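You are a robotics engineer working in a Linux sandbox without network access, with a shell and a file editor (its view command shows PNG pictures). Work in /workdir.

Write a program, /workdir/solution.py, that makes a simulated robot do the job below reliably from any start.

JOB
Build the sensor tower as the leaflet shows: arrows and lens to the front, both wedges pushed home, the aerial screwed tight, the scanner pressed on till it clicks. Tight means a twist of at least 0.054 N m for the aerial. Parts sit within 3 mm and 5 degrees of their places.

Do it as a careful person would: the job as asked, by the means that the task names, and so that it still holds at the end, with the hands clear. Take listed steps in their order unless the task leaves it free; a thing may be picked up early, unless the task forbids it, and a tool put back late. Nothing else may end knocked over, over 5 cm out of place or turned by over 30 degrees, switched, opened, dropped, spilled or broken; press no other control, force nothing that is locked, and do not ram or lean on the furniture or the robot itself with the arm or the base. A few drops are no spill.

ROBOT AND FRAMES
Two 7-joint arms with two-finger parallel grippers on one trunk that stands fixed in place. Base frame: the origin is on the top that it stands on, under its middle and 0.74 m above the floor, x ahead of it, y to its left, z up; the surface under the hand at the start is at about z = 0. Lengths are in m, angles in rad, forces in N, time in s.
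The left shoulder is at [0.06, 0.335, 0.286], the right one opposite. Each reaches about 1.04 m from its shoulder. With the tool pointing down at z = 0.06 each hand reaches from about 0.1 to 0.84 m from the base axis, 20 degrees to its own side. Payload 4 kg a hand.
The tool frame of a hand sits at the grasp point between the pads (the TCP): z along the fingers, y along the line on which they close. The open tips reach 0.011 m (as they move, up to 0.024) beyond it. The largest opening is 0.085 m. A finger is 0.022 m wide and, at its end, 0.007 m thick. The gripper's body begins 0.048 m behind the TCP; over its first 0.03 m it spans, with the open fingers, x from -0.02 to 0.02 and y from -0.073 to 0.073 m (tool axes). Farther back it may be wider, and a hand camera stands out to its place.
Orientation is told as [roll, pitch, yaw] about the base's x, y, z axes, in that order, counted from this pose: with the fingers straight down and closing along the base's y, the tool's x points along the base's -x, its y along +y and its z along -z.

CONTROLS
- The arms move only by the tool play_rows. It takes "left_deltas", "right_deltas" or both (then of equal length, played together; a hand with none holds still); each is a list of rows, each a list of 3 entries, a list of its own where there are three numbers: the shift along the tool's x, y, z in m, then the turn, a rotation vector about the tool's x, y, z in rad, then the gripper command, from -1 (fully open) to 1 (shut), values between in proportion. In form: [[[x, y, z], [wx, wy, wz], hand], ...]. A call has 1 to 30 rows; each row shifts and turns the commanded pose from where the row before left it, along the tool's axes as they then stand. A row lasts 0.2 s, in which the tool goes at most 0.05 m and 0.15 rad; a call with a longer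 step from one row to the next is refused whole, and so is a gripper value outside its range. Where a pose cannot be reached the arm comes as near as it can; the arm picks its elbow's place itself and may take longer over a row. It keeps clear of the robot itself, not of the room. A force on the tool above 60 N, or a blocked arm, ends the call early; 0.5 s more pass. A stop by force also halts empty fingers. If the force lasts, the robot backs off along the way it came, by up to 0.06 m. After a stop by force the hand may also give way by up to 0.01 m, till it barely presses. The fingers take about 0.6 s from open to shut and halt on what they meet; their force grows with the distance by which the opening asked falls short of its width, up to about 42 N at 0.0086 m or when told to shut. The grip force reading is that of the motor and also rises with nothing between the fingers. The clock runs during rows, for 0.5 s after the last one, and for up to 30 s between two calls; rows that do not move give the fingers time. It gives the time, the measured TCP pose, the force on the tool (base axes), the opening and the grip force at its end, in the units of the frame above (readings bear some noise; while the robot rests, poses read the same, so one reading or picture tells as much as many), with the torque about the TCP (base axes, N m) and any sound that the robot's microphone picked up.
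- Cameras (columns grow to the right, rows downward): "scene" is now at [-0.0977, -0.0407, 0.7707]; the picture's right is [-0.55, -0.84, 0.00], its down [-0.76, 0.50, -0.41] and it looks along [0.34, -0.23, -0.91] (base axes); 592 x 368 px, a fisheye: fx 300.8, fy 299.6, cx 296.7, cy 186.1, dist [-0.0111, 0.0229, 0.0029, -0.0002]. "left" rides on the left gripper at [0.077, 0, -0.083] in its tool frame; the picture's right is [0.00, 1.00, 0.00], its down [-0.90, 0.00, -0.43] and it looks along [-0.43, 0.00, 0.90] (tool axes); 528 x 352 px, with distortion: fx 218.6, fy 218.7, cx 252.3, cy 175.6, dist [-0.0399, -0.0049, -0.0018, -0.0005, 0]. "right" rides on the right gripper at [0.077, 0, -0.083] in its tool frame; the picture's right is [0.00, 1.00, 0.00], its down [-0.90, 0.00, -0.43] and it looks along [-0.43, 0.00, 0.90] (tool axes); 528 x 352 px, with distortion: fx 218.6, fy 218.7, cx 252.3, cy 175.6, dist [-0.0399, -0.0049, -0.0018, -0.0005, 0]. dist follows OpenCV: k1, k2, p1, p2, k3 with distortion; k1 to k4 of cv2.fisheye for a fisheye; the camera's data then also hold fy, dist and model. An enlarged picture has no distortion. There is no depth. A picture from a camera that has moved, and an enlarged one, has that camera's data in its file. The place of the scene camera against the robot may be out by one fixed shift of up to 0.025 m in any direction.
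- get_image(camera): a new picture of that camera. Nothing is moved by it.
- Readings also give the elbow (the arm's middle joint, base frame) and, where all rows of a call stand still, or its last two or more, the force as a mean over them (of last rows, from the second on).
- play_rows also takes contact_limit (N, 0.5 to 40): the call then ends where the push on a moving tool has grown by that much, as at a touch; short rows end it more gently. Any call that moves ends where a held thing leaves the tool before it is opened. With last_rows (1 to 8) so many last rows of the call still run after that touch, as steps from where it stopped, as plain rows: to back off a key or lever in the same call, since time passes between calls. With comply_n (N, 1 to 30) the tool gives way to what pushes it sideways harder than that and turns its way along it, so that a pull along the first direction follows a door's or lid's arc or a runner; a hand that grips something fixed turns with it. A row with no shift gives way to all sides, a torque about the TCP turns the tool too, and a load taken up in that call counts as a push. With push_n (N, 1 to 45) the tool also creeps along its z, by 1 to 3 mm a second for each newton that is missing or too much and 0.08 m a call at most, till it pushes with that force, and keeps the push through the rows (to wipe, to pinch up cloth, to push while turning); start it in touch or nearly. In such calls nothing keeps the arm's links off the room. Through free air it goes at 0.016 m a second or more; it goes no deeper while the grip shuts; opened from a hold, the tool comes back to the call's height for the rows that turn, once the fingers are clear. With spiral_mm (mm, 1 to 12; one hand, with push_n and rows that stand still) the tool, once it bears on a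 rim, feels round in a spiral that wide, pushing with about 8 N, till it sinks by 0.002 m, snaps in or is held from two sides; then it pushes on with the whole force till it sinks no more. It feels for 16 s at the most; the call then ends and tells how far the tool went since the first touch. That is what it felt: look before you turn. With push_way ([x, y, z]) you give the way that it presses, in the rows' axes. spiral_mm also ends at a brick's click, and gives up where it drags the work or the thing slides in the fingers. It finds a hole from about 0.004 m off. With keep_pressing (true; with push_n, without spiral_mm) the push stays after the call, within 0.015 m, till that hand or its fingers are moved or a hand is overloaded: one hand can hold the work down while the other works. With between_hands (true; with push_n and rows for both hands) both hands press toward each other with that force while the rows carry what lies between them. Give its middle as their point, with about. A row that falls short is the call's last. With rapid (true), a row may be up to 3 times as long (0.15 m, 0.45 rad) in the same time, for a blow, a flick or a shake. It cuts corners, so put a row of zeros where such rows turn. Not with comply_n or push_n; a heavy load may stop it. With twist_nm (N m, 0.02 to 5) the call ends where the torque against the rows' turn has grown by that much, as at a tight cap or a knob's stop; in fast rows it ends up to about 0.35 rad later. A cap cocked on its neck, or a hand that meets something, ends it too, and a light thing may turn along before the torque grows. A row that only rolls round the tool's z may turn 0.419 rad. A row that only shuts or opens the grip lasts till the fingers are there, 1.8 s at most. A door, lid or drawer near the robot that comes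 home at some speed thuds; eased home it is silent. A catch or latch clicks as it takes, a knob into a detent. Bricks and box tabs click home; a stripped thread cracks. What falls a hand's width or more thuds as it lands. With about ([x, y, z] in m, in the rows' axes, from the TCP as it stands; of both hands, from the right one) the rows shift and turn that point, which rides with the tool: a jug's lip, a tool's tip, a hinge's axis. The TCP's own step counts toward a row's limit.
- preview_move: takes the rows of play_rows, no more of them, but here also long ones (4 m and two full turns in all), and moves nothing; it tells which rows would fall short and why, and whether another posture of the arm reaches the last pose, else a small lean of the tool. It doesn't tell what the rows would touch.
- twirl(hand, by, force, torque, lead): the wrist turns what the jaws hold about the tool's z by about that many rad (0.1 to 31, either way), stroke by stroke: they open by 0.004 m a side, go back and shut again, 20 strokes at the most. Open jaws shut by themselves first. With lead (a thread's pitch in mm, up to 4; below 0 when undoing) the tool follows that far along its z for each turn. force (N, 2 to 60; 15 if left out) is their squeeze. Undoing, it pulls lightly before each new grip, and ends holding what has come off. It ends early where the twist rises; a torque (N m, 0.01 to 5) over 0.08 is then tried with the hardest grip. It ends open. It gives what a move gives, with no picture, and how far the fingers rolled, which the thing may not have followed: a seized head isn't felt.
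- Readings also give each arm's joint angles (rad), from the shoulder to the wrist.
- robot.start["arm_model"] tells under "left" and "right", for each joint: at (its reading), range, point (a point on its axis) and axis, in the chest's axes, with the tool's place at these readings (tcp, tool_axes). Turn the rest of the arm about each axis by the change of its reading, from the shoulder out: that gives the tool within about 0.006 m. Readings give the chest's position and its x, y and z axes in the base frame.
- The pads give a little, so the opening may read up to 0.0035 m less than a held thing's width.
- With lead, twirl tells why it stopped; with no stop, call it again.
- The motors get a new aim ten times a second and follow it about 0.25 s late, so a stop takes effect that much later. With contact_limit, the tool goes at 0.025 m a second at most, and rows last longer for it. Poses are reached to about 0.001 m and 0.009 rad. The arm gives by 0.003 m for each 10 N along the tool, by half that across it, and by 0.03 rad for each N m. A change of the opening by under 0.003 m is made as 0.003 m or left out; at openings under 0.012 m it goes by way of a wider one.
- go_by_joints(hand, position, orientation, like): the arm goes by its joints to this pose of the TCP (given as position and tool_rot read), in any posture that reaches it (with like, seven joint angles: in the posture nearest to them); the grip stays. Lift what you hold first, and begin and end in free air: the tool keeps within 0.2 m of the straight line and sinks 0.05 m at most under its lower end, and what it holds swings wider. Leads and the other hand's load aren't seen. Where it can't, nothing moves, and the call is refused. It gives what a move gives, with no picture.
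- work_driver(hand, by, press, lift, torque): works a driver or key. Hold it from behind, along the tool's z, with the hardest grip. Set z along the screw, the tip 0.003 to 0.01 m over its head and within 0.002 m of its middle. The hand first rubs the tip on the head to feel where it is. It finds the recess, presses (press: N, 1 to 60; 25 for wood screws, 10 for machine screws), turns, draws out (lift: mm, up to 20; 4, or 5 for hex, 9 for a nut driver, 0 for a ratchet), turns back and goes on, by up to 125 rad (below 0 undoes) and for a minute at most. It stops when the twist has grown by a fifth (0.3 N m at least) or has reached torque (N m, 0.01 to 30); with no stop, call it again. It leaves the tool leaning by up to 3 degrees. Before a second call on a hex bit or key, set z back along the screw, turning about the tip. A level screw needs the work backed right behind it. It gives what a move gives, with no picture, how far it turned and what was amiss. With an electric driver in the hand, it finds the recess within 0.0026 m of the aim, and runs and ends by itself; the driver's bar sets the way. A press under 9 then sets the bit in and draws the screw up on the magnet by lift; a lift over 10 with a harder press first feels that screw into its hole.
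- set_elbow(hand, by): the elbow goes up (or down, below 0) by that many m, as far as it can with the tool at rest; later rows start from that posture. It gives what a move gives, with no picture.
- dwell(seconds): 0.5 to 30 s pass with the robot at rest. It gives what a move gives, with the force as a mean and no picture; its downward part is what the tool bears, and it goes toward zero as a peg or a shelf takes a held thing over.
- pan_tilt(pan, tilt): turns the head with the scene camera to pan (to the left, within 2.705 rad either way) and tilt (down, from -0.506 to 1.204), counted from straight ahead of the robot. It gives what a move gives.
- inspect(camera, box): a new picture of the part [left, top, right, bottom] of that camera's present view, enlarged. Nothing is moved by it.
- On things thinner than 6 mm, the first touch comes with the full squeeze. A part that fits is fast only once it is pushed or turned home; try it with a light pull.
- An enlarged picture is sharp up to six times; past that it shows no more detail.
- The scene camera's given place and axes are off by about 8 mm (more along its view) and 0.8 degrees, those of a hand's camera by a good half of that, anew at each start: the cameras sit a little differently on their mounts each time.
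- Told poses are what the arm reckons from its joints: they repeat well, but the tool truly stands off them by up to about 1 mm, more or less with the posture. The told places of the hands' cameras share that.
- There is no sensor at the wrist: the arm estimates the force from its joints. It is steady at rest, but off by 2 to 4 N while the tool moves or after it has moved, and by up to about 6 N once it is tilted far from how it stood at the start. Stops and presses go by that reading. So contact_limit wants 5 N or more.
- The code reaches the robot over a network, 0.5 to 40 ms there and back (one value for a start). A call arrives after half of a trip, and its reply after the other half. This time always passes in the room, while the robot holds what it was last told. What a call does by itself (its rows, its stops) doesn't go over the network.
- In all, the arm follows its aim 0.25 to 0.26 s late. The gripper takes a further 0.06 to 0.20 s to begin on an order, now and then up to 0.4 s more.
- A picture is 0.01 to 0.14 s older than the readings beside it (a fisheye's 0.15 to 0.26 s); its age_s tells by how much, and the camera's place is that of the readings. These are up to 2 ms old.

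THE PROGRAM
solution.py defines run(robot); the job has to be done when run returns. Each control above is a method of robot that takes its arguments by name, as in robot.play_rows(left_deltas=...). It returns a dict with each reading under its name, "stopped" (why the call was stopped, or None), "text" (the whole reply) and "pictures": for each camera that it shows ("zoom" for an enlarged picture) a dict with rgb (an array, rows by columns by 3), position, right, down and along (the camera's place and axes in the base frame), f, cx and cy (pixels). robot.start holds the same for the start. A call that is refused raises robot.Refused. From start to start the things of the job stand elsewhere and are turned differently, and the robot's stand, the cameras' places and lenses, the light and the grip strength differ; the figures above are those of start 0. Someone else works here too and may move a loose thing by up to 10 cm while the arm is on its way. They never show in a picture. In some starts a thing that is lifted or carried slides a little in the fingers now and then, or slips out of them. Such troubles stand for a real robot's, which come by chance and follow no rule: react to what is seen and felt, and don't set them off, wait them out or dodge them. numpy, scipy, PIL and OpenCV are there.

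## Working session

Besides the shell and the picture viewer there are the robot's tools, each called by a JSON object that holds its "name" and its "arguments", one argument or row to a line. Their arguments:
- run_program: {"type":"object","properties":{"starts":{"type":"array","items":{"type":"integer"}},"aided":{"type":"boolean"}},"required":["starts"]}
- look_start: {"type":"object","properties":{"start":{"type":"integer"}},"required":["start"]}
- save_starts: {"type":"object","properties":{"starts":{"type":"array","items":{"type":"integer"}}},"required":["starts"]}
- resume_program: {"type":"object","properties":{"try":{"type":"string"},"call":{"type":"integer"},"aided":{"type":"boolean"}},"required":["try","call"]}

Start 0 reads:
t: 0.0
left_position: [0.4471, 0.106, 0.3064]
left_tool_rot: [0.0, 0.0, -0.002]
left_ft_force: [0.0, 0.0, 0.0]
left_moment: [0.0, 0.0, 0.0]
left_finger_gap: 0.0851
left_grip_force: 0.1
left_joint angles: [0.054, 0.428, -0.716, 1.428, 0.279, 1.391, 2.367]
left_elbow: [0.231, 0.328, 0.67]
right_position: [0.4543, -0.2987, 0.2992]
right_tool_rot: [0.0, -0.002, 0.0]
right_ft_force: [0.0, 0.0, 0.0]
right_moment: [0.0, 0.0, 0.0]
right_finger_gap: 0.0851
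right_grip_force: 0.0
right_joint angles: [-0.792, 0.661, -1.522, 1.602, 0.661, 1.515, 2.382]
right_elbow: [0.2291, -0.5179, 0.6219]
chest position: [0.0, -0.0, 0.2858]
chest axes: [[1.0, -0.0002, 0.0], [0.0002, 1.0, 0.0], [0.0, 0.0, 1.0]]
head pan, tilt: [-0.579, 1.147]
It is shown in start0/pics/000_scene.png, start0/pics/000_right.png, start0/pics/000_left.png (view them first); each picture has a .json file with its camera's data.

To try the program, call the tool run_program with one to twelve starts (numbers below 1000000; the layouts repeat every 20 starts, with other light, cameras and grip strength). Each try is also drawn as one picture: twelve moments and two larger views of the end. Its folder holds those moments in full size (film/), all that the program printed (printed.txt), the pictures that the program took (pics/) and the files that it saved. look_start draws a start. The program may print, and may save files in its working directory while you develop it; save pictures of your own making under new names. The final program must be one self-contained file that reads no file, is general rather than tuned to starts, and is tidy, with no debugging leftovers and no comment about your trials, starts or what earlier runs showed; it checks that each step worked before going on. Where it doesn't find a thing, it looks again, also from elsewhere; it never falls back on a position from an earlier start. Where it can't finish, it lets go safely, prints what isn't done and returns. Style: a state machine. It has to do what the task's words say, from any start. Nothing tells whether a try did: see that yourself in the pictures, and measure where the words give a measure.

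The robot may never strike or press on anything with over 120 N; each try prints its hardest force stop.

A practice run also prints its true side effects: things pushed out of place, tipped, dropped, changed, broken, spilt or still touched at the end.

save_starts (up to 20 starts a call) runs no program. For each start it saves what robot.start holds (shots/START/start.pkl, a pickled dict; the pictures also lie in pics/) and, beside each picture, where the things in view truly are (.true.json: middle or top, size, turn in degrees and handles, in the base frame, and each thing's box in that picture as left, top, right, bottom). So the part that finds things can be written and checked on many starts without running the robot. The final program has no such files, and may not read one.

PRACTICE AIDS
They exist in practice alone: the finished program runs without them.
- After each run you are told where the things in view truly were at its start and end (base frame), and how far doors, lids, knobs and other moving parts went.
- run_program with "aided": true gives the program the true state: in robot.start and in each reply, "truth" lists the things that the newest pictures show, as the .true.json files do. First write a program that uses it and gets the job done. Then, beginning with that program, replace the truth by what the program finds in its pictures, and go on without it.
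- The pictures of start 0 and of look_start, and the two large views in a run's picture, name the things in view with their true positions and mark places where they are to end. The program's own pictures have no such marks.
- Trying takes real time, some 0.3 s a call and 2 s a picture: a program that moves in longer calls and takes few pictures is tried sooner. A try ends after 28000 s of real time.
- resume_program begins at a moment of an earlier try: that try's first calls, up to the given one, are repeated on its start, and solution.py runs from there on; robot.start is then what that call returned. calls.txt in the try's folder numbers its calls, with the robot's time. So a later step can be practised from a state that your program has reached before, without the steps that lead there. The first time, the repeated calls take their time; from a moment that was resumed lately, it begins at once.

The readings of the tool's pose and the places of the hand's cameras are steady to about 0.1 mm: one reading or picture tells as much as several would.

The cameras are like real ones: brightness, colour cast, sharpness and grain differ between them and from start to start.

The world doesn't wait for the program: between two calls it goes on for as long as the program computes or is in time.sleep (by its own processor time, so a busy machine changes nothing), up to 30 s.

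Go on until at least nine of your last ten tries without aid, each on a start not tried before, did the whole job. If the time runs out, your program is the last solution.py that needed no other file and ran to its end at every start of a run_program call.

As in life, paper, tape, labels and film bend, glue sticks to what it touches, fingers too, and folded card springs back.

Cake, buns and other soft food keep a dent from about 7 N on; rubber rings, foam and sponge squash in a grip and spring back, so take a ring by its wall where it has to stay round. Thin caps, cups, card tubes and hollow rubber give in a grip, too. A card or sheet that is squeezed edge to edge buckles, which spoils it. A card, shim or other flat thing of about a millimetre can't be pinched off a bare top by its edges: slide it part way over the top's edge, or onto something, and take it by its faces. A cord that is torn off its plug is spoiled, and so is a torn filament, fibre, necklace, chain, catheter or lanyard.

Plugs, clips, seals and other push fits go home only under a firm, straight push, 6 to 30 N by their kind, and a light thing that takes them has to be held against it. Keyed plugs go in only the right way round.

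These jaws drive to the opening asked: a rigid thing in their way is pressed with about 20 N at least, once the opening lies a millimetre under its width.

```bash
cd /workdir; ls -laR . | head -50; cat start0/pics/*.json; nproc; free -g; python3 -V
```

```text
.:
total 16
drwxr-xr-x  4 agent agent 4096 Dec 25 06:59 .
drwxr-xr-x 22 root  root  4096 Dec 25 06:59 ..
drwxr-xr-x  2 agent agent 4096 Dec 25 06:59 pics
drwxr-xr-x  3 agent agent 4096 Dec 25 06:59 start0

./pics:
total 8
drwxr-xr-x 2 agent agent 4096 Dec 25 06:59 .
drwxr-xr-x 4 agent agent 4096 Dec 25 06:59 ..

./start0:
total 12
drwxr-xr-x 3 agent agent 4096 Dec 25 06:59 .
drwxr-xr-x 4 agent agent 4096 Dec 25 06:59 ..
drwxr-xr-x 2 agent agent 4096 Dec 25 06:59 pics

./start0/pics:
total 960
drwxr-xr-x 2 agent agent   4096 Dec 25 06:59 .
drwxr-xr-x 3 agent agent   4096 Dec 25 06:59 ..
-rw-r--r-- 1 agent agent    276 Jan  1  1970 000_left.json
-rw-r--r-- 1 agent agent 302626 Jan  1  1970 000_left.png
-rw-r--r-- 1 agent agent    277 Jan  1  1970 000_right.json
-rw-r--r-- 1 agent agent 280880 Jan  1  1970 000_right.png
-rw-r--r-- 1 agent agent    277 Jan  1  1970 000_scene.json
-rw-r--r-- 1 agent agent 372843 Jan  1  1970 000_scene.png
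{"position": [0.3705, 0.106, 0.3894], "right": [0.0026, 1.0, -0.0014], "down": [0.9028, -0.0017, 0.4302], "along": [0.4302, -0.0024, -0.9028], "f": 218.6, "cx": 252.3, "cy": 175.6, "fy": 218.7, "dist": [-0.0399, -0.0049, -0.0018, -0.0005, 0], "model": "radial", "age_s": 0.04}{"position": [0.3767, -0.2983, 0.3815], "right": [0.0018, 1.0, -0.0007], "down": [0.902, -0.0012, 0.4317], "along": [0.4317, -0.0014, -0.902], "f": 218.6, "cx": 252.3, "cy": 175.6, "fy": 218.7, "dist": [-0.0399, -0.0049, -0.0018, -0.0005, 0], "model": "radial", "age_s": 0.055}{"position": [-0.0977, -0.0407, 0.7707], "right": [-0.5472, -0.837, 0.0], "down": [-0.7628, 0.4987, -0.4118], "along": [0.3446, -0.2253, -0.9113], "f": 300.8, "cx": 296.7, "cy": 186.1, "fy": 299.6, "dist": [-0.0111, 0.0229, 0.0029, -0.0002], "model": "fisheye", "age_s": 0.187}2
               total        used        free      shared  buff/cache   available
Mem:               3           0           3           0           0           3
Swap:              0           0           0
Python 3.13.15
```

View /workdir/start0/pics/000_scene.png

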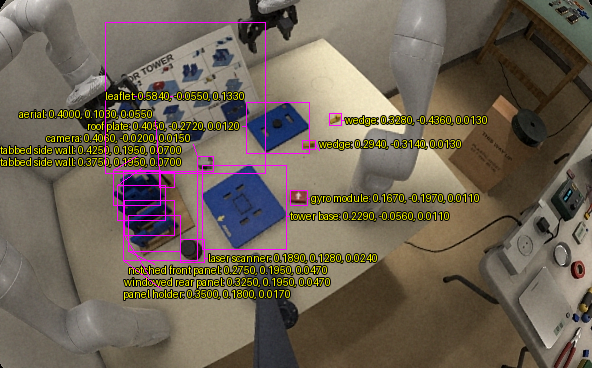

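View /workdir/start0/pics/000_right.png

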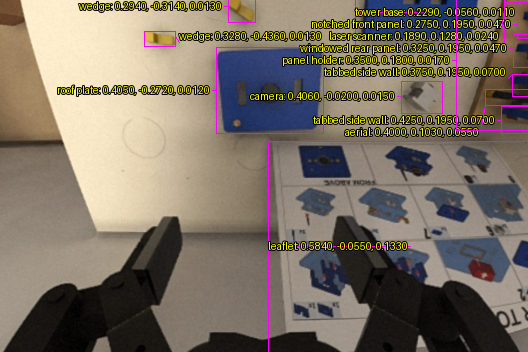

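View /workdir/start0/pics/000_left.png

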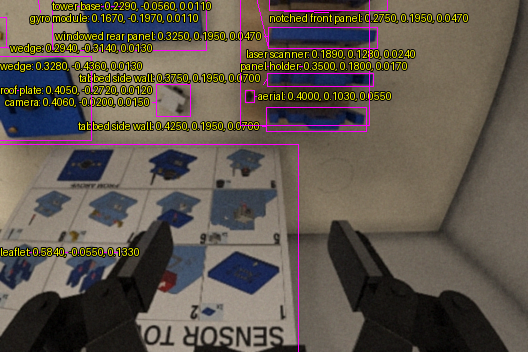

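{"name": "save_starts", "arguments": {
  "starts": [0,1,2,3,4,5,6,7,8,9,10,11,12,13,14,15,16,17,18,19]
}}

```text
shots/0: start.pkl, pics/000_scene.true.json, pics/000_right.true.json, pics/000_left.true.json
shots/1: start.pkl, pics/000_scene.true.json, pics/000_right.true.json, pics/000_left.true.json
shots/2: start.pkl, pics/000_scene.true.json, pics/000_right.true.json, pics/000_left.true.json
shots/3: start.pkl, pics/000_scene.true.json, pics/000_right.true.json, pics/000_left.true.json
shots/4: start.pkl, pics/000_scene.true.json, pics/000_right.true.json, pics/000_left.true.json
shots/5: start.pkl, pics/000_scene.true.json, pics/000_right.true.json, pics/000_left.true.json
shots/6: start.pkl, pics/000_scene.true.json, pics/000_right.true.json, pics/000_left.true.json
shots/7: start.pkl, pics/000_scene.true.json, pics/000_right.true.json, pics/000_left.true.json
shots/8: start.pkl, pics/000_scene.true.json, pics/000_right.true.json, pics/000_left.true.json
shots/9: start.pkl, pics/000_scene.true.json, pics/000_right.true.json, pics/000_left.true.json
shots/10: start.pkl, pics/000_scene.true.json, pics/000_right.true.json, pics/000_left.true.json
shots/11: start.pkl, pics/000_scene.true.json, pics/000_right.true.json, pics/000_left.true.json
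shots/12: start.pkl, pics/000_scene.true.json, pics/000_right.true.json, pics/000_left.true.json
shots/13: start.pkl, pics/000_scene.true.json, pics/000_right.true.json, pics/000_left.true.json
shots/14: start.pkl, pics/000_scene.true.json, pics/000_right.true.json, pics/000_left.true.json
shots/15: start.pkl, pics/000_scene.true.json, pics/000_right.true.json, pics/000_left.true.json
shots/16: start.pkl, pics/000_scene.true.json, pics/000_right.true.json, pics/000_left.true.json
shots/17: start.pkl, pics/000_scene.true.json, pics/000_right.true.json, pics/000_left.true.json
shots/18: start.pkl, pics/000_scene.true.json, pics/000_right.true.json, pics/000_left.true.json
shots/19: start.pkl, pics/000_scene.true.json, pics/000_right.true.json, pics/000_left.true.json
```

{"name": "look_start", "arguments": {
  "start": 1
}}

```text
t: 0.0
left_position: [0.402, 0.2231, 0.3336]
left_tool_rot: [-0.002, -0.002, 0.0]
left_ft_force: [0.0, 0.0, 0.0]
left_moment: [0.0, 0.0, 0.0]
left_finger_gap: 0.0853
left_grip_force: 0.0
left_joint angles: [-0.703, 0.513, -1.557, 1.62, 0.515, 1.52, 2.262]
left_elbow: [0.206, 0.469, 0.6549]
right_position: [0.4537, -0.0758, 0.2441]
right_tool_rot: [0.0, 0.0, 0.0]
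right_ft_force: [0.0, 0.0, 0.0]
right_moment: [0.0, 0.0, 0.0]
right_finger_gap: 0.0853
right_grip_force: 0.0
right_joint angles: [0.305, 0.466, -0.407, 1.503, 0.19, 1.211, 2.402]
right_elbow: [0.24, -0.2799, 0.663]
chest position: [0.0, 0.0, 0.2858]
chest axes: [[1.0, -0.0002, 0.0], [0.0002, 1.0, 0.0], [0.0, 0.0, 1.0]]
head pan, tilt: [0.147, 1.061]
pictures: runs/002_start1/pics/000_scene.png, runs/002_start1/pics/000_right.png, runs/002_start1/pics/000_left.png
```

```bash
cd /workdir; cat shots/0/pics/000_scene.true.json; echo; cat shots/1/pics/000_scene.true.json; python3 -c "
import pickle
d=pickle.load(open('shots/0/start.pkl','rb'))
for k,v in d.items():
    if k=='pictures':
        for c,p in v.items(): print(c,{a:(b if a!='rgb' else b.shape) for a,b in p.items()})
    else: print(k,':',v)
"; pip list 2>/dev/null
```

```text
{"time_s": 0.0, "things": [{"name": "tower base", "centre": [0.229, -0.056, 0.011], "size": [0.19, 0.17, 0.022], "yaw": -177.0, "tilt": 0, "foot_top_z": [0.0, 0.022], "box": [202, 165, 286, 249]}, {"name": "gyro module", "centre": [0.167, -0.197, 0.011], "size": [0.044, 0.03, 0.022], "yaw": 52.0, "tilt": 0, "foot_top_z": [0.0, 0.022], "box": [290, 190, 307, 205]}, {"name": "tabbed side wall", "centre": [0.375, 0.195, 0.07], "size": [0.128, 0.013, 0.117], "yaw": -90.0, "tilt": 0, "foot_top_z": [0.012, 0.129], "box": [117, 185, 165, 220]}, {"name": "tabbed side wall", "centre": [0.425, 0.195, 0.07], "size": [0.128, 0.013, 0.117], "yaw": -90.0, "tilt": 0, "foot_top_z": [0.012, 0.129], "box": [113, 170, 160, 205]}, {"name": "notched front panel", "centre": [0.275, 0.195, 0.047], "size": [0.128, 0.013, 0.07], "yaw": -90.0, "tilt": 0, "foot_top_z": [0.012, 0.082], "box": [128, 215, 180, 251]}, {"name": "windowed rear panel", "centre": [0.325, 0.195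, 0.047], "size": [0.128, 0.013, 0.07], "yaw": -90.0, "tilt": 0, "foot_top_z": [0.012, 0.082], "box": [124, 200, 174, 235]}, {"name": "camera", "centre": [0.406, -0.02, 0.015], "size": [0.04, 0.036, 0.029], "yaw": -122.0, "tilt": 0, "foot_top_z": [0.0, 0.029], "box": [197, 156, 213, 171]}, {"name": "roof plate", "centre": [0.405, -0.272, 0.012], "size": [0.16, 0.124, 0.025], "yaw": -88.0, "tilt": 0, "foot_top_z": [0.0, 0.025], "box": [246, 102, 309, 153]}, {"name": "wedge", "centre": [0.294, -0.314, 0.013], "size": [0.036, 0.013, 0.026], "yaw": -118.0, "tilt": 0, "foot_top_z": [0.0, 0.026], "box": [302, 140, 315, 149]}, {"name": "wedge", "centre": [0.328, -0.436, 0.013], "size": [0.036, 0.013, 0.026], "yaw": -97.0, "tilt": 0, "foot_top_z": [0.0, 0.026], "box": [329, 113, 341, 125]}, {"name": "laser scanner", "centre": [0.189, 0.128, 0.024], "size": [0.054, 0.054, 0.047], "yaw": -82.0, "tilt": 0, "foot_top_z": [0.0, 0.047], "box": [180, 239, 204, 262]}, {"name": "aerial", "centre": [0.4, 0.103, 0.055], "size": [0.014, 0.014, 0.085], "yaw": -90.0, "tilt": 0, "foot_top_z": [0.012, 0.097], "box": [159, 172, 174, 187]}, {"name": "leaflet", "centre": [0.584, -0.055, 0.133], "size": [0.42, 0.193, 0.265], "yaw": -90.0, "tilt": 0, "foot_top_z": [0.0, 0.265], "box": [105, 22, 265, 173]}, {"name": "panel holder", "centre": [0.35, 0.18, 0.017], "size": [0.18, 0.2, 0.034], "yaw": -90.0, "tilt": 0, "foot_top_z": [0.0, 0.034], "box": [123, 171, 197, 260]}]}
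{"time_s": 0.0, "things": [{"name": "tower base", "centre": [0.251, 0.091, 0.011], "size": [0.19, 0.17, 0.022], "yaw": -102.0, "tilt": 0, "foot_top_z": [0.0, 0.022], "box": [238, 179, 321, 251]}, {"name": "gyro module", "centre": [0.0, 0.116, 0.011], "size": [0.044, 0.03, 0.022], "yaw": 135.0, "tilt": 0, "foot_top_z": [0.0, 0.022], "box": [244, 289, 265, 309]}, {"name": "tabbed side wall", "centre": [0.269, 0.354, 0.07], "size": [0.128, 0.013, 0.117], "yaw": -94.0, "tilt": 0, "foot_top_z": [0.012, 0.129], "box": [169, 172, 216, 199]}, {"name": "tabbed side wall", "centre": [0.319, 0.351, 0.07], "size": [0.128, 0.013, 0.117], "yaw": -94.0, "tilt": 0, "foot_top_z": [0.012, 0.129], "box": [175, 156, 221, 185]}, {"name": "notched front panel", "centre": [0.169, 0.361, 0.047], "size": [0.128, 0.013, 0.07], "yaw": -94.0, "tilt": 0, "foot_top_z": [0.012, 0.082], "box": [159, 207, 205, 231]}, {"name": "windowed rear panel", "centre": [0.219, 0.358, 0.047], "size": [0.128, 0.013, 0.07], "yaw": -94.0, "tilt": 0, "foot_top_z": [0.012, 0.082], "box": [164, 192, 211, 216]}, {"name": "camera", "centre": [0.087, -0.083, 0.015], "size": [0.04, 0.036, 0.029], "yaw": 111.0, "tilt": 0, "foot_top_z": [0.0, 0.029], "box": [328, 270, 346, 286]}, {"name": "roof plate", "centre": [0.253, -0.118, 0.012], "size": [0.16, 0.124, 0.025], "yaw": -91.0, "tilt": 0, "foot_top_z": [0.0, 0.025], "box": [323, 199, 382, 248]}, {"name": "wedge", "centre": [0.217, -0.293, 0.013], "size": [0.036, 0.013, 0.026], "yaw": -88.0, "tilt": 0, "foot_top_z": [0.0, 0.026], "box": [406, 237, 420, 245]}, {"name": "wedge", "centre": [0.346, -0.202, 0.013], "size": [0.036, 0.013, 0.026], "yaw": -80.0, "tilt": 0, "foot_top_z": [0.0, 0.026], "box": [377, 193, 390, 200]}, {"name": "laser scanner", "centre": [0.082, 0.103, 0.024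], "size": [0.054, 0.054, 0.047], "yaw": -77.0, "tilt": 0, "foot_top_z": [0.0, 0.047], "box": [255, 258, 276, 280]}, {"name": "aerial", "centre": [0.287, 0.261, 0.055], "size": [0.014, 0.014, 0.085], "yaw": -94.0, "tilt": 0, "foot_top_z": [0.012, 0.097], "box": [220, 178, 229, 195]}, {"name": "leaflet", "centre": [0.478, 0.017, 0.133], "size": [0.42, 0.193, 0.265], "yaw": -92.0, "tilt": 0, "foot_top_z": [0.0, 0.265], "box": [245, 74, 405, 189]}, {"name": "panel holder", "centre": [0.243, 0.341, 0.017], "size": [0.18, 0.2, 0.034], "yaw": -94.0, "tilt": 0, "foot_top_z": [0.0, 0.034], "box": [167, 177, 238, 242]}]}stopped : None
text : t: 0.0
left_position: [0.4471, 0.106, 0.3064]
left_tool_rot: [0.0, 0.0, -0.002]
left_ft_force: [0.0, 0.0, 0.0]
left_moment: [0.0, 0.0, 0.0]
left_finger_gap: 0.0851
left_grip_force: 0.1
left_joint angles: [0.054, 0.428, -0.716, 1.428, 0.279, 1.391, 2.367]
left_elbow: [0.231, 0.328, 0.67]
right_position: [0.4543, -0.2987, 0.2992]
right_tool_rot: [0.0, -0.002, 0.0]
right_ft_force: [0.0, 0.0, 0.0]
right_moment: [0.0, 0.0, 0.0]
right_finger_gap: 0.0851
right_grip_force: 0.0
right_joint angles: [-0.792, 0.661, -1.522, 1.602, 0.661, 1.515, 2.382]
right_elbow: [0.2291, -0.5179, 0.6219]
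chest position: [0.0, -0.0, 0.2858]
chest axes: [[1.0, -0.0002, 0.0], [0.0002, 1.0, 0.0], [0.0, 0.0, 1.0]]
head pan, tilt: [-0.579, 1.147]
t : 0.0
left_position : [0.4471, 0.106, 0.3064]
left_tool_rot : [0.0, 0.0, -0.002]
left_ft_force : [0.0, 0.0, 0.0]
left_moment : [0.0, 0.0, 0.0]
left_finger_gap : 0.0851
left_grip_force : 0.1
left_joint angles : [0.054, 0.428, -0.716, 1.428, 0.279, 1.391, 2.367]
left_elbow : [0.231, 0.328, 0.67]
right_position : [0.4543, -0.2987, 0.2992]
right_tool_rot : [0.0, -0.002, 0.0]
right_ft_force : [0.0, 0.0, 0.0]
right_moment : [0.0, 0.0, 0.0]
right_finger_gap : 0.0851
right_grip_force : 0.0
right_joint angles : [-0.792, 0.661, -1.522, 1.602, 0.661, 1.515, 2.382]
right_elbow : [0.2291, -0.5179, 0.6219]
chest position : [0.0, -0.0, 0.2858]
chest axes : [[1.0, -0.0002, 0.0], [0.0002, 1.0, 0.0], [0.0, 0.0, 1.0]]
head pan, tilt : [-0.579, 1.147]
scene {'position': array([-0.0977, -0.0407,  0.7707]), 'right': array([-0.5472, -0.837 ,  0.    ]), 'down': array([-0.7628,  0.4987, -0.4118]), 'along': array([ 0.3446, -0.2253, -0.9113]), 'f': 300.8, 'cx': 296.7, 'cy': 186.1, 'fy': 299.6, 'dist': array([-0.0111,  0.0229,  0.0029, -0.0002]), 'model': 'fisheye', 'age_s': 0.187, 'rgb': (368, 592, 3)}
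right {'position': array([ 0.3767, -0.2983,  0.3815]), 'right': array([ 1.8e-03,  1.0e+00, -7.0e-04]), 'down': array([ 0.902 , -0.0012,  0.4317]), 'along': array([ 0.4317, -0.0014, -0.902 ]), 'f': 218.6, 'cx': 252.3, 'cy': 175.6, 'fy': 218.7, 'dist': array([-0.0399, -0.0049, -0.0018, -0.0005,  0.    ]), 'model': 'radial', 'age_s': 0.055, 'rgb': (352, 528, 3)}
left {'position': array([0.3705, 0.106 , 0.3894]), 'right': array([ 0.0026,  1.    , -0.0014]), 'down': array([ 0.9028, -0.0017,  0.4302]), 'along': array([ 0.4302, -0.0024, -0.9028]), 'f': 218.6, 'cx': 252.3, 'cy': 175.6, 'fy': 218.7, 'dist': array([-0.0399, -0.0049, -0.0018, -0.0005,  0.    ]), 'model': 'radial', 'age_s': 0.04, 'rgb': (352, 528, 3)}
arm_model : {'left': {'at': [0.05411, 0.42761, -0.71628, 1.42698, 0.2796, 1.3905, 2.36702], 'range': [[-3.05433, 3.05433], [-2.19911, 2.19911], [-3.05433, 3.05433], [0.03491, 2.53073], [-3.05433, 3.05433], [-2.04204, 2.04204], [-3.05433, 3.05433]], 'point': [[0.06, 0.33, -0.1283], [0.0603, 0.3354, 0.0], [0.1478, 0.337, 0.1915], [0.2308, 0.3277, 0.3846], [0.3731, 0.1795, 0.349], [0.4474, 0.1064, 0.3301], [0.4472, 0.1062, 0.1626]], 'axis': [[0.0, 0.0, -1.0], [0.0542, 0.9985, 0.0], [0.4141, -0.0225, 0.91], [0.6375, 0.7207, -0.2723], [0.7024, -0.6889, -0.1791], [0.7001, 0.714, -0.0008], [-0.0005, -0.0006, -1.0]], 'slides': [False, False, False, False, False, False, False], 'tcp': [0.4471, 0.1061, 0.0206], 'tool_axes': [[-1.0, 0.0011, 0.0005], [0.0011, 1.0, -0.0006], [-0.0005, -0.0006, -1.0]]}, 'right': {'at': [-0.7929, 0.66096, -1.5221, 1.60204, 0.66218, 1.51512, 2.38272], 'range': [[-3.05433, 3.05433], [-2.19911, 2.19911], [-3.05433, 3.05433], [0.03491, 2.53073], [-3.05433, 3.05433], [-2.04204, 2.04204], [-3.05433, 3.05433]], 'point': [[0.06, -0.33, -0.1283], [0.0562, -0.3338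, 0.0], [0.1423, -0.4302, 0.1661], [0.2296, -0.5184, 0.3361], [0.3773, -0.3715, 0.3286], [0.454, -0.2986, 0.3229], [0.4541, -0.2984, 0.1554]], 'axis': [[0.0, 0.0, 1.0], [0.7124, 0.7018, 0.0], [-0.4308, 0.4373, -0.7894], [-0.5187, 0.5959, 0.6131], [-0.7247, -0.6869, 0.0546], [-0.688, 0.7257, -0.0011], [-0.0015, 0.0, 1.0]], 'slides': [False, False, False, False, False, False, False], 'tcp': [0.4543, -0.2984, 0.0134], 'tool_axes': [[-1.0, 0.0001, -0.0015], [0.0001, 1.0, 0.0], [0.0015, 0.0, -1.0]]}}
```

View /workdir/runs/002_start1/pics/000_scene.png

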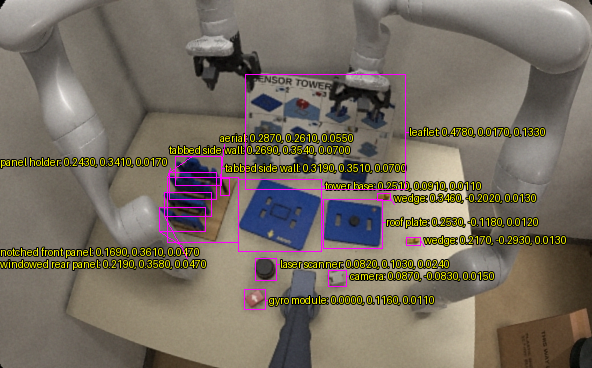

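```bash
cd /workdir; cat > tab.py <<'E'
import json,glob,pickle
for s in range(20):
    th={}
    for c in ['scene','left','right']:
        d=json.load(open(f'shots/{s}/pics/000_{c}.true.json'))
        for t in d['things']:
            th[(t['name'],tuple(t['centre']))]=t
    st=pickle.load(open(f'shots/{s}/start.pkl','rb'))
    print('---',s,st['left_position'],st['right_position'],st['head pan, tilt'],st['chest position'], st['pictures']['scene']['position'], st['pictures']['scene']['f'], st['pictures']['left']['f'],st['pictures']['left']['rgb'].shape, st['pictures']['scene']['rgb'].shape)
    print('; '.join(f"{k[0].split()[-1] if 'panel' not in k[0] else k[0][:7]} {k[1][0]:.3f} {k[1][1]:.3f} {t['yaw']:.0f}" for k,t in sorted(th.items())))
E
python3 tab.py; python3 -c "
import json
sz={}
for s in range(20):
    for t in json.load(open(f'shots/{s}/pics/000_scene.true.json'))['things']:
        sz.setdefault(t['name'],set()).add((tuple(t['size']),tuple(t['foot_top_z'])))
for k,v in sz.items(): print(k,v)
"; python3 -c "import cv2,scipy,numpy,PIL;print(cv2.__version__,scipy.__version__,numpy.__version__)"; python3 -c "import matplotlib"; which gcc g++ cc
```

```text
--- 0 [0.4471, 0.106, 0.3064] [0.4543, -0.2987, 0.2992] [-0.579, 1.147] [0.0, -0.0, 0.2858] [-0.0977 -0.0407  0.7707] 300.8 218.6 (352, 528, 3) (368, 592, 3)
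aerial 0.400 0.103 -90; camera 0.406 -0.020 -122; module 0.167 -0.197 52; scanner 0.189 0.128 -82; leaflet 0.584 -0.055 -90; notched 0.275 0.195 -90; panel h 0.350 0.180 -90; plate 0.405 -0.272 -88; wall 0.375 0.195 -90; wall 0.425 0.195 -90; base 0.229 -0.056 -177; wedge 0.294 -0.314 -118; wedge 0.328 -0.436 -97; windowe 0.325 0.195 -90
--- 1 [0.402, 0.2231, 0.3336] [0.4537, -0.0758, 0.2441] [0.147, 1.061] [0.0, 0.0, 0.2858] [-0.0778  0.0122  0.7775] 300.8 218.6 (352, 528, 3) (368, 592, 3)
aerial 0.287 0.261 -94; camera 0.087 -0.083 111; module 0.000 0.116 135; scanner 0.082 0.103 -77; leaflet 0.478 0.017 -92; notched 0.169 0.361 -94; panel h 0.243 0.341 -94; plate 0.253 -0.118 -91; wall 0.269 0.354 -94; wall 0.319 0.351 -94; base 0.251 0.091 -102; wedge 0.217 -0.293 -88; wedge 0.346 -0.202 -80; windowe 0.219 0.358 -94
--- 2 [0.3764, -0.0079, 0.2605] [0.3961, -0.3722, 0.346] [-0.271, 1.201] [-0.0, 0.0, 0.2858] [-0.0937 -0.0183  0.7669] 300.8 218.6 (352, 528, 3) (368, 592, 3)
aerial 0.387 0.112 -93; camera 0.179 -0.134 -66; module 0.097 -0.195 -145; scanner 0.106 0.017 -103; leaflet 0.572 -0.132 -88; notched 0.267 0.209 -93; panel h 0.341 0.191 -93; plate 0.350 -0.278 -95; wall 0.367 0.205 -93; wall 0.417 0.202 -93; base 0.310 -0.067 -86; wedge 0.219 -0.282 -124; wedge 0.333 -0.449 -100; windowe 0.317 0.207 -93
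--- 3 [0.4221, 0.1835, 0.3378] [0.4343, -0.1515, 0.3263] [-0.054, 1.033] [-0.0, -0.0001, 0.2858] [-0.0745 -0.0047  0.7798] 300.8 218.6 (352, 528, 3) (368, 592, 3)
aerial 0.409 0.234 -87; camera 0.079 -0.098 135; module 0.081 0.046 120; scanner 0.191 0.200 -101; leaflet 0.572 -0.026 -92; notched 0.280 0.320 -87; panel h 0.355 0.309 -87; plate 0.371 -0.173 -99; wall 0.379 0.325 -87; wall 0.429 0.327 -87; base 0.276 0.034 -94; wedge 0.261 -0.246 -95; wedge 0.322 -0.317 -118; windowe 0.330 0.322 -87
--- 4 [0.4268, 0.1704, 0.3017] [0.453, -0.3009, 0.2536] [-0.527, 0.911] [-0.0001, -0.0001, 0.2857] [-0.0765 -0.0486  0.791 ] 300.8 218.6 (352, 528, 3) (368, 592, 3)
aerial 0.403 0.126 -93; camera 0.056 -0.113 13; module 0.131 -0.133 -97; scanner 0.106 0.004 -85; leaflet 0.584 -0.005 -90; notched 0.282 0.223 -93; panel h 0.357 0.205 -93; plate 0.356 -0.217 -80; wall 0.382 0.219 -93; wall 0.432 0.216 -93; base 0.290 -0.009 -89; wedge 0.248 -0.235 -100; wedge 0.267 -0.348 -79; windowe 0.332 0.221 -93
--- 5 [0.5241, 0.4351, 0.2936] [0.4494, -0.0986, 0.2748] [-0.112, 1.065] [0.0001, -0.0002, 0.2858] [-0.0778 -0.0092  0.7771] 300.8 218.6 (352, 528, 3) (368, 592, 3)
aerial 0.344 0.305 -83; camera 0.169 0.043 -140; module 0.178 -0.062 19; scanner 0.200 0.211 -80; leaflet 0.584 0.095 -90; notched 0.208 0.380 -83; panel h 0.285 0.375 -83; plate 0.371 -0.127 -84; wall 0.308 0.393 -83; wall 0.357 0.399 -83; base 0.368 0.085 -80; wedge 0.238 -0.235 -88; wedge 0.485 -0.197 -65; windowe 0.258 0.387 -83
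--- 6 [0.4486, 0.1002, 0.2998] [0.4991, -0.4305, 0.3177] [-0.166, 0.853] [0.0, 0.0001, 0.2858] [-0.0601 -0.0166  0.7966] 300.8 218.6 (352, 528, 3) (368, 592, 3)
aerial 0.388 0.160 -79; camera 0.174 -0.080 80; module 0.151 -0.241 132; scanner 0.153 0.076 -88; leaflet 0.572 -0.048 -89; notched 0.247 0.226 -79; panel h 0.324 0.226 -79; plate 0.358 -0.274 -97; wall 0.345 0.246 -79; wall 0.394 0.255 -79; base 0.316 -0.083 178; wedge 0.247 -0.387 -64; wedge 0.418 -0.430 -93; windowe 0.296 0.236 -79
--- 7 [0.5374, 0.0805, 0.2925] [0.3941, -0.3743, 0.3396] [0.337, 0.82] [0.0001, -0.0002, 0.2858] [-0.062   0.0343  0.8   ] 300.8 218.6 (352, 528, 3) (368, 592, 3)
aerial 0.408 0.138 -90; camera 0.101 -0.142 173; module 0.418 -0.040 -93; scanner 0.267 0.071 -100; leaflet 0.584 -0.055 -90; notched 0.283 0.231 -90; panel h 0.358 0.215 -90; plate 0.340 -0.278 -87; wall 0.383 0.230 -90; wall 0.433 0.230 -90; base 0.269 -0.074 -91; wedge 0.299 -0.420 -105; wedge 0.482 -0.351 -52; windowe 0.333 0.231 -90
--- 8 [0.4702, 0.2728, 0.3095] [0.4406, -0.1318, 0.2664] [0.34, 1.201] [0.0, -0.0001, 0.2858] [-0.0952  0.0229  0.7669] 300.8 218.6 (352, 528, 3) (368, 592, 3)
aerial 0.406 0.219 -89; camera 0.239 -0.090 -4; module 0.069 -0.085 -110; scanner 0.161 0.111 -90; leaflet 0.582 0.037 -89; notched 0.281 0.310 -89; panel h 0.356 0.295 -89; plate 0.391 -0.164 -86; wall 0.381 0.311 -89; wall 0.431 0.311 -89; base 0.339 0.088 -91; wedge 0.226 -0.289 -114; wedge 0.408 -0.308 -97; windowe 0.331 0.310 -89
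--- 9 [0.3986, 0.2302, 0.3164] [0.445, -0.1158, 0.2969] [0.518, 1.117] [0.0001, 0.0001, 0.2858] [-0.0928  0.0384  0.773 ] 300.8 218.6 (352, 528, 3) (368, 592, 3)
aerial 0.414 0.303 -79; camera 0.113 -0.116 -102; module 0.169 0.140 -146; scanner 0.134 0.242 -143; leaflet 0.584 0.095 -90; notched 0.274 0.370 -79; panel h 0.350 0.369 -79; plate 0.366 -0.123 -94; wall 0.372 0.389 -79; wall 0.421 0.398 -79; base 0.313 0.091 -100; wedge 0.280 -0.278 -90; wedge 0.406 -0.276 -73; windowe 0.323 0.379 -79
--- 10 [0.4665, 0.3904, 0.3002] [0.4578, -0.0424, 0.2605] [-0.342, 0.819] [-0.0, 0.0, 0.2859] [-0.0621 -0.0349  0.8002] 300.8 218.6 (352, 528, 3) (368, 592, 3)
aerial 0.406 0.220 -90; camera 0.122 0.060 -141; module 0.186 0.031 -74; scanner 0.164 0.207 -1; leaflet 0.580 0.094 -88; notched 0.280 0.311 -90; panel h 0.356 0.297 -90; plate 0.336 -0.124 -94; wall 0.380 0.312 -90; wall 0.430 0.312 -90; base 0.328 0.079 88; wedge 0.249 -0.275 -108; wedge 0.437 -0.167 -70; windowe 0.330 0.311 -90
--- 11 [0.4351, 0.148, 0.3301] [0.51, -0.1881, 0.2472] [0.478, 0.915] [0.0001, -0.0, 0.2858] [-0.0745  0.0444  0.7907] 300.8 218.6 (352, 528, 3) (368, 592, 3)
aerial 0.338 0.186 -90; camera 0.141 -0.029 -141; module 0.060 -0.128 -153; scanner 0.090 0.069 -85; leaflet 0.528 -0.004 -89; notched 0.212 0.277 -90; panel h 0.288 0.263 -90; plate 0.302 -0.220 -100; wall 0.312 0.278 -90; wall 0.362 0.278 -90; base 0.297 0.022 0; wedge 0.147 -0.333 -98; wedge 0.429 -0.260 -80; windowe 0.262 0.277 -90
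--- 12 [0.443, 0.1249, 0.2564] [0.4956, -0.2234, 0.2835] [-0.017, 1.114] [0.0001, -0.0, 0.2859] [-0.0821 -0.0013  0.7733] 300.8 218.6 (352, 528, 3) (368, 592, 3)
aerial 0.391 0.247 -89; camera 0.195 -0.229 60; module 0.132 -0.116 161; scanner 0.155 0.175 -122; leaflet 0.574 -0.011 -92; notched 0.265 0.337 -89; panel h 0.340 0.323 -89; plate 0.375 -0.170 -90; wall 0.365 0.339 -89; wall 0.415 0.339 -89; base 0.300 0.033 -90; wedge 0.243 -0.325 -124; wedge 0.459 -0.294 -55; windowe 0.315 0.338 -89
--- 13 [0.3654, 0.09, 0.3497] [0.4882, -0.2386, 0.2573] [-0.166, 1.171] [-0.0, -0.0001, 0.2857] [-0.0892 -0.0118  0.7689] 300.8 218.6 (352, 528, 3) (368, 592, 3)
aerial 0.406 0.184 -87; camera 0.201 0.006 172; module 0.189 0.098 1; scanner 0.069 0.072 180; leaflet 0.582 -0.019 -91; notched 0.277 0.270 -87; panel h 0.352 0.259 -87; plate 0.313 -0.208 -68; wall 0.377 0.275 -87; wall 0.426 0.277 -87; base 0.351 0.005 1; wedge 0.329 -0.398 -79; wedge 0.414 -0.368 -117; windowe 0.327 0.273 -87
--- 14 [0.4426, 0.1251, 0.3399] [0.4987, -0.215, 0.2463] [0.023, 0.773] [-0.0001, 0.0001, 0.2858] [-0.0528  0.0024  0.805 ] 300.8 218.6 (352, 528, 3) (368, 592, 3)
aerial 0.402 0.196 -87; camera 0.271 -0.145 44; module 0.141 -0.067 134; scanner 0.153 0.153 -68; leaflet 0.584 0.045 -90; notched 0.272 0.282 -87; panel h 0.348 0.270 -87; plate 0.375 -0.170 -90; wall 0.372 0.287 -87; wall 0.422 0.289 -87; base 0.290 0.045 -90; wedge 0.254 -0.289 -109; wedge 0.351 -0.331 -53; windowe 0.322 0.284 -87
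--- 15 [0.4306, 0.1619, 0.2744] [0.4728, -0.2672, 0.2462] [0.155, 1.018] [0.0001, -0.0001, 0.2856] [-0.0738  0.0134  0.7812] 300.8 218.6 (352, 528, 3) (368, 592, 3)
aerial 0.363 0.197 -82; camera 0.157 -0.079 -170; module 0.061 0.106 177; scanner 0.130 0.230 -73; leaflet 0.534 0.045 -90; notched 0.226 0.270 -82; panel h 0.302 0.266 -82; plate 0.306 -0.172 -86; wall 0.325 0.284 -82; wall 0.374 0.291 -82; base 0.304 0.031 -85; wedge 0.210 -0.313 -58; wedge 0.435 -0.294 -116; windowe 0.275 0.277 -82
--- 16 [0.392, 0.2408, 0.3392] [0.4419, -0.1277, 0.3064] [-0.356, 1.201] [0.0001, -0.0001, 0.2859] [-0.0955 -0.0239  0.7669] 300.8 218.6 (352, 528, 3) (368, 592, 3)
aerial 0.307 0.269 -89; camera 0.047 -0.126 -145; module -0.012 0.105 70; scanner 0.014 0.216 -67; leaflet 0.474 0.116 -91; notched 0.180 0.359 -89; panel h 0.255 0.345 -89; plate 0.234 -0.112 -73; wall 0.280 0.361 -89; wall 0.330 0.362 -89; base 0.243 0.114 -3; wedge 0.179 -0.297 -82; wedge 0.291 -0.291 -60; windowe 0.230 0.360 -89
--- 17 [0.4344, 0.1515, 0.2748] [0.43, -0.1649, 0.3389] [-0.358, 1.201] [0.0001, 0.0, 0.2859] [-0.0956 -0.0241  0.7669] 300.8 218.6 (352, 528, 3) (368, 592, 3)
aerial 0.396 0.223 -92; camera 0.119 -0.121 -109; module 0.135 -0.011 93; scanner 0.133 0.079 -54; leaflet 0.574 0.048 -89; notched 0.275 0.321 -92; panel h 0.350 0.303 -92; plate 0.322 -0.180 -88; wall 0.375 0.316 -92; wall 0.425 0.314 -92; base 0.290 0.039 -94; wedge 0.201 -0.185 -95; wedge 0.365 -0.308 -72; windowe 0.325 0.319 -92
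--- 18 [0.4744, 0.2654, 0.3409] [0.4369, -0.1421, 0.2987] [0.117, 1.052] [-0.0001, 0.0001, 0.2857] [-0.0767  0.0098  0.7782] 300.8 218.6 (352, 528, 3) (368, 592, 3)
aerial 0.393 0.279 -92; camera 0.185 -0.134 -154; module 0.100 0.031 -160; scanner 0.184 0.279 -63; leaflet 0.568 0.087 -92; notched 0.271 0.375 -92; panel h 0.346 0.357 -92; plate 0.375 -0.120 -90; wall 0.371 0.371 -92; wall 0.421 0.370 -92; base 0.290 0.075 -87; wedge 0.244 -0.224 -86; wedge 0.437 -0.245 -95; windowe 0.321 0.373 -92
--- 19 [0.4875, 0.2406, 0.2782] [0.437, -0.1426, 0.2923] [0.41, 1.201] [0.0001, -0.0001, 0.2857] [-0.0969  0.0274  0.7669] 300.8 218.6 (352, 528, 3) (368, 592, 3)
aerial 0.319 0.221 -108; camera 0.111 -0.023 -112; module 0.216 -0.133 93; scanner 0.047 0.136 -137; leaflet 0.534 0.045 -90; notched 0.228 0.347 -108; panel h 0.295 0.309 -108; plate 0.340 -0.127 -87; wall 0.323 0.316 -108; wall 0.371 0.301 -108; base 0.273 0.075 -86; wedge 0.212 -0.345 -97; wedge 0.230 -0.276 -116; windowe 0.276 0.331 -108
tower base {((0.19, 0.17, 0.022), (0.0, 0.022))}
gyro module {((0.044, 0.03, 0.022), (0.0, 0.022))}
tabbed side wall {((0.128, 0.013, 0.117), (0.012, 0.129))}
notched front panel {((0.128, 0.013, 0.07), (0.012, 0.082))}
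windowed rear panel {((0.128, 0.013, 0.07), (0.012, 0.082))}
camera {((0.04, 0.036, 0.029), (0.0, 0.029))}
roof plate {((0.16, 0.124, 0.025), (0.0, 0.025))}
wedge {((0.036, 0.013, 0.026), (0.0, 0.026))}
laser scanner {((0.054, 0.054, 0.047), (0.0, 0.047))}
aerial {((0.014, 0.014, 0.085), (0.012, 0.097))}
leaflet {((0.42, 0.193, 0.265), (0.0, 0.265))}
panel holder {((0.18, 0.2, 0.034), (0.0, 0.034))}
4.12.0 1.16.1 2.3.5Traceback (most recent call last):
  File "<string>", line 1, in <module>
    import matplotlib
ModuleNotFoundError: No module named 'matplotlib'
which: no gcc in (/usr/local/sbin:/usr/local/bin:/usr/sbin:/usr/bin:/sbin:/bin)
which: no g++ in (/usr/local/sbin:/usr/local/bin:/usr/sbin:/usr/bin:/sbin:/bin)
which: no cc in (/usr/local/sbin:/usr/local/bin:/usr/sbin:/usr/bin:/sbin:/bin)
```

```bash
cd /workdir; cat > solution.py <<'E'
import numpy as np
from PIL import Image
def run(robot):
    r = robot.play_rows(left_deltas=[[[0,0.04,0],[0,0,0],-1]]*6, right_deltas=[[[0,-0.045,0],[0,0,0],-1]]*8 [:6] if False else [[[0,-0.05,0],[0,0,0],-1]]*6)
    print(r['text']); print(r.keys(), r['pictures'].keys())
    r = robot.pan_tilt(pan=0.0, tilt=0.9)
    print(r['text'], r['pictures'].keys())
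    r = robot.get_image(camera='scene')
    print(r['text'])
    p = r['pictures']['scene']
    import cv2
    def proj(X):
        d=np.array(X)-p['position']; c=np.array([d@p['right'],d@p['down'],d@p['along']])
        th=np.arctan2(np.hypot(c[0],c[1]),c[2]); k=p['dist']; t=th*(1+k[0]*th**2+k[1]*th**4+k[2]*th**6)
        return p['cx']+p['f']*t*c[0]/np.hypot(c[0],c[1]), p['cy']+p['f']*t*c[1]/np.hypot(c[0],c[1])
    u,v=proj([0.478,0.017,0.133])
    r = robot.inspect(camera='scene', box=[int(u-95),int(v-70),int(u+95),int(v+70)])
    print(r['text'], {k:(x.shape if k=='rgb' else x) for k,x in r['pictures']['zoom'].items()})
    for dy in (-30,0,30):
        for dx in (-40,40):
            r = robot.inspect(camera='scene', box=[int(u+dx-45),int(v+dy-30),int(u+dx+45),int(v+dy+30)])
            print(r['text'], {k:(x.shape if k=='rgb' else x) for k,x in r['pictures']['zoom'].items()})
E
sed -i 's/\[\[\[0,-0.045,0\],\[0,0,0\],-1\]\]\*8 \[:6\] if False else //' solution.py
```

```text
(no output)
```

{"name": "run_program", "arguments": {
  "starts": [1]
}}

```text
start 1: the program ran to its end; ended at 4 s after 10 calls; force stops 0; side effects: none; picture: runs/003_start1/film.png
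truly, at the start (base frame, m): tower base middle [0.251, 0.091, 0.011], turned -102.0 degrees; gyro module middle [0.0, 0.116, 0.011], turned 135.0 degrees; tabbed side wall middle [0.269, 0.354, 0.07], turned -94.0 degrees; tabbed side wall middle [0.319, 0.351, 0.07], turned -94.0 degrees; notched front panel middle [0.169, 0.361, 0.047], turned -94.0 degrees; windowed rear panel middle [0.219, 0.358, 0.047], turned -94.0 degrees; camera middle [0.087, -0.083, 0.015], turned 111.0 degrees; roof plate middle [0.253, -0.118, 0.012], turned -91.0 degrees; wedge middle [0.217, -0.293, 0.013], turned -88.0 degrees; wedge middle [0.346, -0.202, 0.013], turned -80.0 degrees; laser scanner middle [0.082, 0.103, 0.024], turned -77.0 degrees; aerial middle [0.287, 0.261, 0.055], turned -94.0 degrees; leaflet middle [0.478, 0.017, 0.133], turned -92.0 degrees; panel holder middle [0.243, 0.341, 0.017], turned -94.0 degrees
truly, at the end (base frame, m): tower base middle [0.251, 0.091, 0.011], turned -102.0 degrees; gyro module middle [0.0, 0.116, 0.011], turned 135.0 degrees; tabbed side wall middle [0.269, 0.354, 0.07], turned -94.0 degrees; tabbed side wall middle [0.319, 0.351, 0.07], turned -94.0 degrees; notched front panel middle [0.169, 0.361, 0.047], turned -94.0 degrees; windowed rear panel middle [0.219, 0.358, 0.047], turned -94.0 degrees; camera middle [0.087, -0.083, 0.015], turned 111.0 degrees; roof plate middle [0.253, -0.118, 0.012], turned -91.0 degrees; wedge middle [0.217, -0.293, 0.013], turned -88.0 degrees; wedge middle [0.346, -0.202, 0.013], turned -80.0 degrees; laser scanner middle [0.082, 0.103, 0.024], turned -77.0 degrees; aerial middle [0.287, 0.261, 0.055], turned -94.0 degrees; panel holder middle [0.243, 0.341, 0.017], turned -94.0 degrees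; leaflet middle [0.478, 0.017, 0.133], turned -92.0 degrees
_finger_gap: 0.0853
right_grip_force: 0.1
right_joint angles: [-0.557, 0.33, -0.578, 1.735, 0.195, 1.134, 3.061]
right_elbow: [0.169, -0.406, 0.685]
chest position: [0.0, 0.0, 0.2858]
chest axes: [[1.0, 0.0, 0.0], [0.0, 1.0, 0.0], [0.0, 0.0, 1.0]]
head pan, tilt: [0.002, 0.899] dict_keys([])
taken
2.94 times; it has an f, cx and cy of its own {'position': array([-6.240e-02,  1.000e-04,  7.921e-01]), 'right': array([ 0.0016, -1.    ,  0.    ]), 'down': array([-0.7828, -0.0013, -0.6223]), 'along': array([ 0.6223,  0.001 , -0.7828]), 'f': 884.5, 'cx': 314.8, 'cy': 312.4, 'age_s': 0.202, 'rgb': (592, 592, 3)}
6.26 times; it has an f, cx and cy of its own {'position': array([-6.240e-02,  1.000e-04,  7.921e-01]), 'right': array([ 0.0016, -1.    ,  0.    ]), 'down': array([-0.7827, -0.0012, -0.6223]), 'along': array([ 0.6223,  0.001 , -0.7827]), 'f': 1882.2, 'cx': 596.0, 'cy': 526.6, 'age_s': 0.186, 'rgb': (592, 592, 3)}
6.33 times; it has an f, cx and cy of its own {'position': array([-6.240e-02,  1.000e-04,  7.922e-01]), 'right': array([ 0.0016, -1.    ,  0.    ]), 'down': array([-0.7827, -0.0012, -0.6224]), 'along': array([ 0.6223,  0.001 , -0.7827]), 'f': 1903.8, 'cx': 68.7, 'cy': 527.6, 'age_s': 0.202, 'rgb': (592, 592, 3)}
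6.34 times; it has an f, cx and cy of its own {'position': array([-6.240e-02,  1.000e-04,  7.922e-01]), 'right': array([ 0.0016, -1.    ,  0.    ]), 'down': array([-0.7827, -0.0012, -0.6224]), 'along': array([ 0.6224,  0.001 , -0.7827]), 'f': 1906.5, 'cx': 596.1, 'cy': 329.9, 'age_s': 0.186, 'rgb': (592, 592, 3)}
6.41 times; it has an f, cx and cy of its own {'position': array([-6.240e-02,  1.000e-04,  7.922e-01]), 'right': array([ 0.0016, -1.    ,  0.    ]), 'down': array([-0.7827, -0.0012, -0.6224]), 'along': array([ 0.6224,  0.001 , -0.7827]), 'f': 1928.7, 'cx': 68.8, 'cy': 329.8, 'age_s': 0.192, 'rgb': (592, 592, 3)}
6.29 times; it has an f, cx and cy of its own {'position': array([-6.240e-02,  1.000e-04,  7.922e-01]), 'right': array([ 0.0016, -1.    ,  0.    ]), 'down': array([-0.7827, -0.0012, -0.6224]), 'along': array([ 0.6224,  0.001 , -0.7827]), 'f': 1892.9, 'cx': 596.1, 'cy': 131.3, 'age_s': 0.199, 'rgb': (592, 592, 3)}
6.36 times; it has an f, cx and cy of its own {'position': array([-6.240e-02,  1.000e-04,  7.922e-01]), 'right': array([ 0.0016, -1.    ,  0.    ]), 'down': array([-0.7827, -0.0012, -0.6224]), 'along': array([ 0.6224,  0.001 , -0.7827]), 'f': 1912.0, 'cx': 69.0, 'cy': 130.9, 'age_s': 0.182, 'rgb': (592, 592, 3)}
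```

```bash
cd /workdir; ls -R runs/003_start1; cat runs/003_start1/calls.txt; head -30 runs/003_start1/printed.txt
```

```text
runs/003_start1:
calls.txt
film
film.png
pics
printed.txt
solution.py

runs/003_start1/film:
00_0s.png
01_0s.png
02_0s.png
03_3s.png
04_3s.png
05_3s.png
06_3s.png
07_3s.png
08_3s.png
09_4s.png
10_4s.png
11_4s.png

runs/003_start1/pics:
000_left.json
000_left.png
000_right.json
000_right.png
000_scene.json
000_scene.png
003_scene.json
003_scene.png
004_zoom.json
004_zoom.png
005_zoom.json
005_zoom.png
006_zoom.json
006_zoom.png
007_zoom.json
007_zoom.png
008_zoom.json
008_zoom.png
009_zoom.json
009_zoom.png
010_zoom.json
010_zoom.png
1 2.0 s play_rows
2 3.2 s pan_tilt
3 3.2 s get_image
4 3.3 s inspect
5 3.3 s inspect
6 3.4 s inspect
7 3.4 s inspect
8 3.5 s inspect
9 3.5 s inspect
10 3.5 s inspect
t: 2.0
left_position: [0.402, 0.4632, 0.3333]
left_tool_rot: [-0.002, -0.002, 0.0]
left_ft_force: [-0.7, -0.5, -0.6]
left_moment: [0.1, -0.27, -0.02]
left_finger_gap: 0.0853
left_grip_force: 0.0
left_joint angles: [-1.307, 0.717, -1.754, 1.595, 0.705, 1.67, 2.723]
left_elbow: [0.118, 0.5961, 0.6069]
right_position: [0.4537, -0.3763, 0.2441]
right_tool_rot: [0.002, -0.002, 0.0]
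right_ft_force: [-0.6, -0.2, -0.9]
right_moment: [0.32, -0.01, 0.0]
right_finger_gap: 0.0853
right_grip_force: 0.2
right_joint angles: [-0.56, 0.33, -0.579, 1.735, 0.194, 1.134, 3.063]
right_elbow: [0.169, -0.406, 0.685]
left joints allow a turn about the tool's z of: [0.698, -6.283]
right joints allow a turn about the tool's z of: [6.283, -1.047]
chest position: [0.0, 0.0, 0.2858]
chest axes: [[1.0, 0.0, 0.0], [0.0, 1.0, 0.0], [0.0, 0.0, 1.0]]
head pan, tilt: [0.147, 1.061]
dict_keys(['stopped', 'text', 't', 'left_position', 'left_tool_rot', 'left_ft_force', 'left_moment', 'left_finger_gap', 'left_grip_force', 'left_joint angles', 'left_elbow', 'right_position', 'right_tool_rot', 'right_ft_force', 'right_moment', 'right_finger_gap', 'right_grip_force', 'right_joint angles', 'right_elbow', "left joints allow a turn about the tool's z of", "right joints allow a turn about the tool's z of", 'chest position', 'chest axes', 'head pan, tilt', 'pictures']) dict_keys([])
t: 3.2
left_position: [0.402, 0.4628, 0.3333]
left_tool_rot: [0.0, -0.002, 0.0]
left_ft_force: [-0.5, -0.5, -0.5]
left_moment: [0.11, -0.24, -0.03]
left_finger_gap: 0.0853
left_grip_force: 0.0
```

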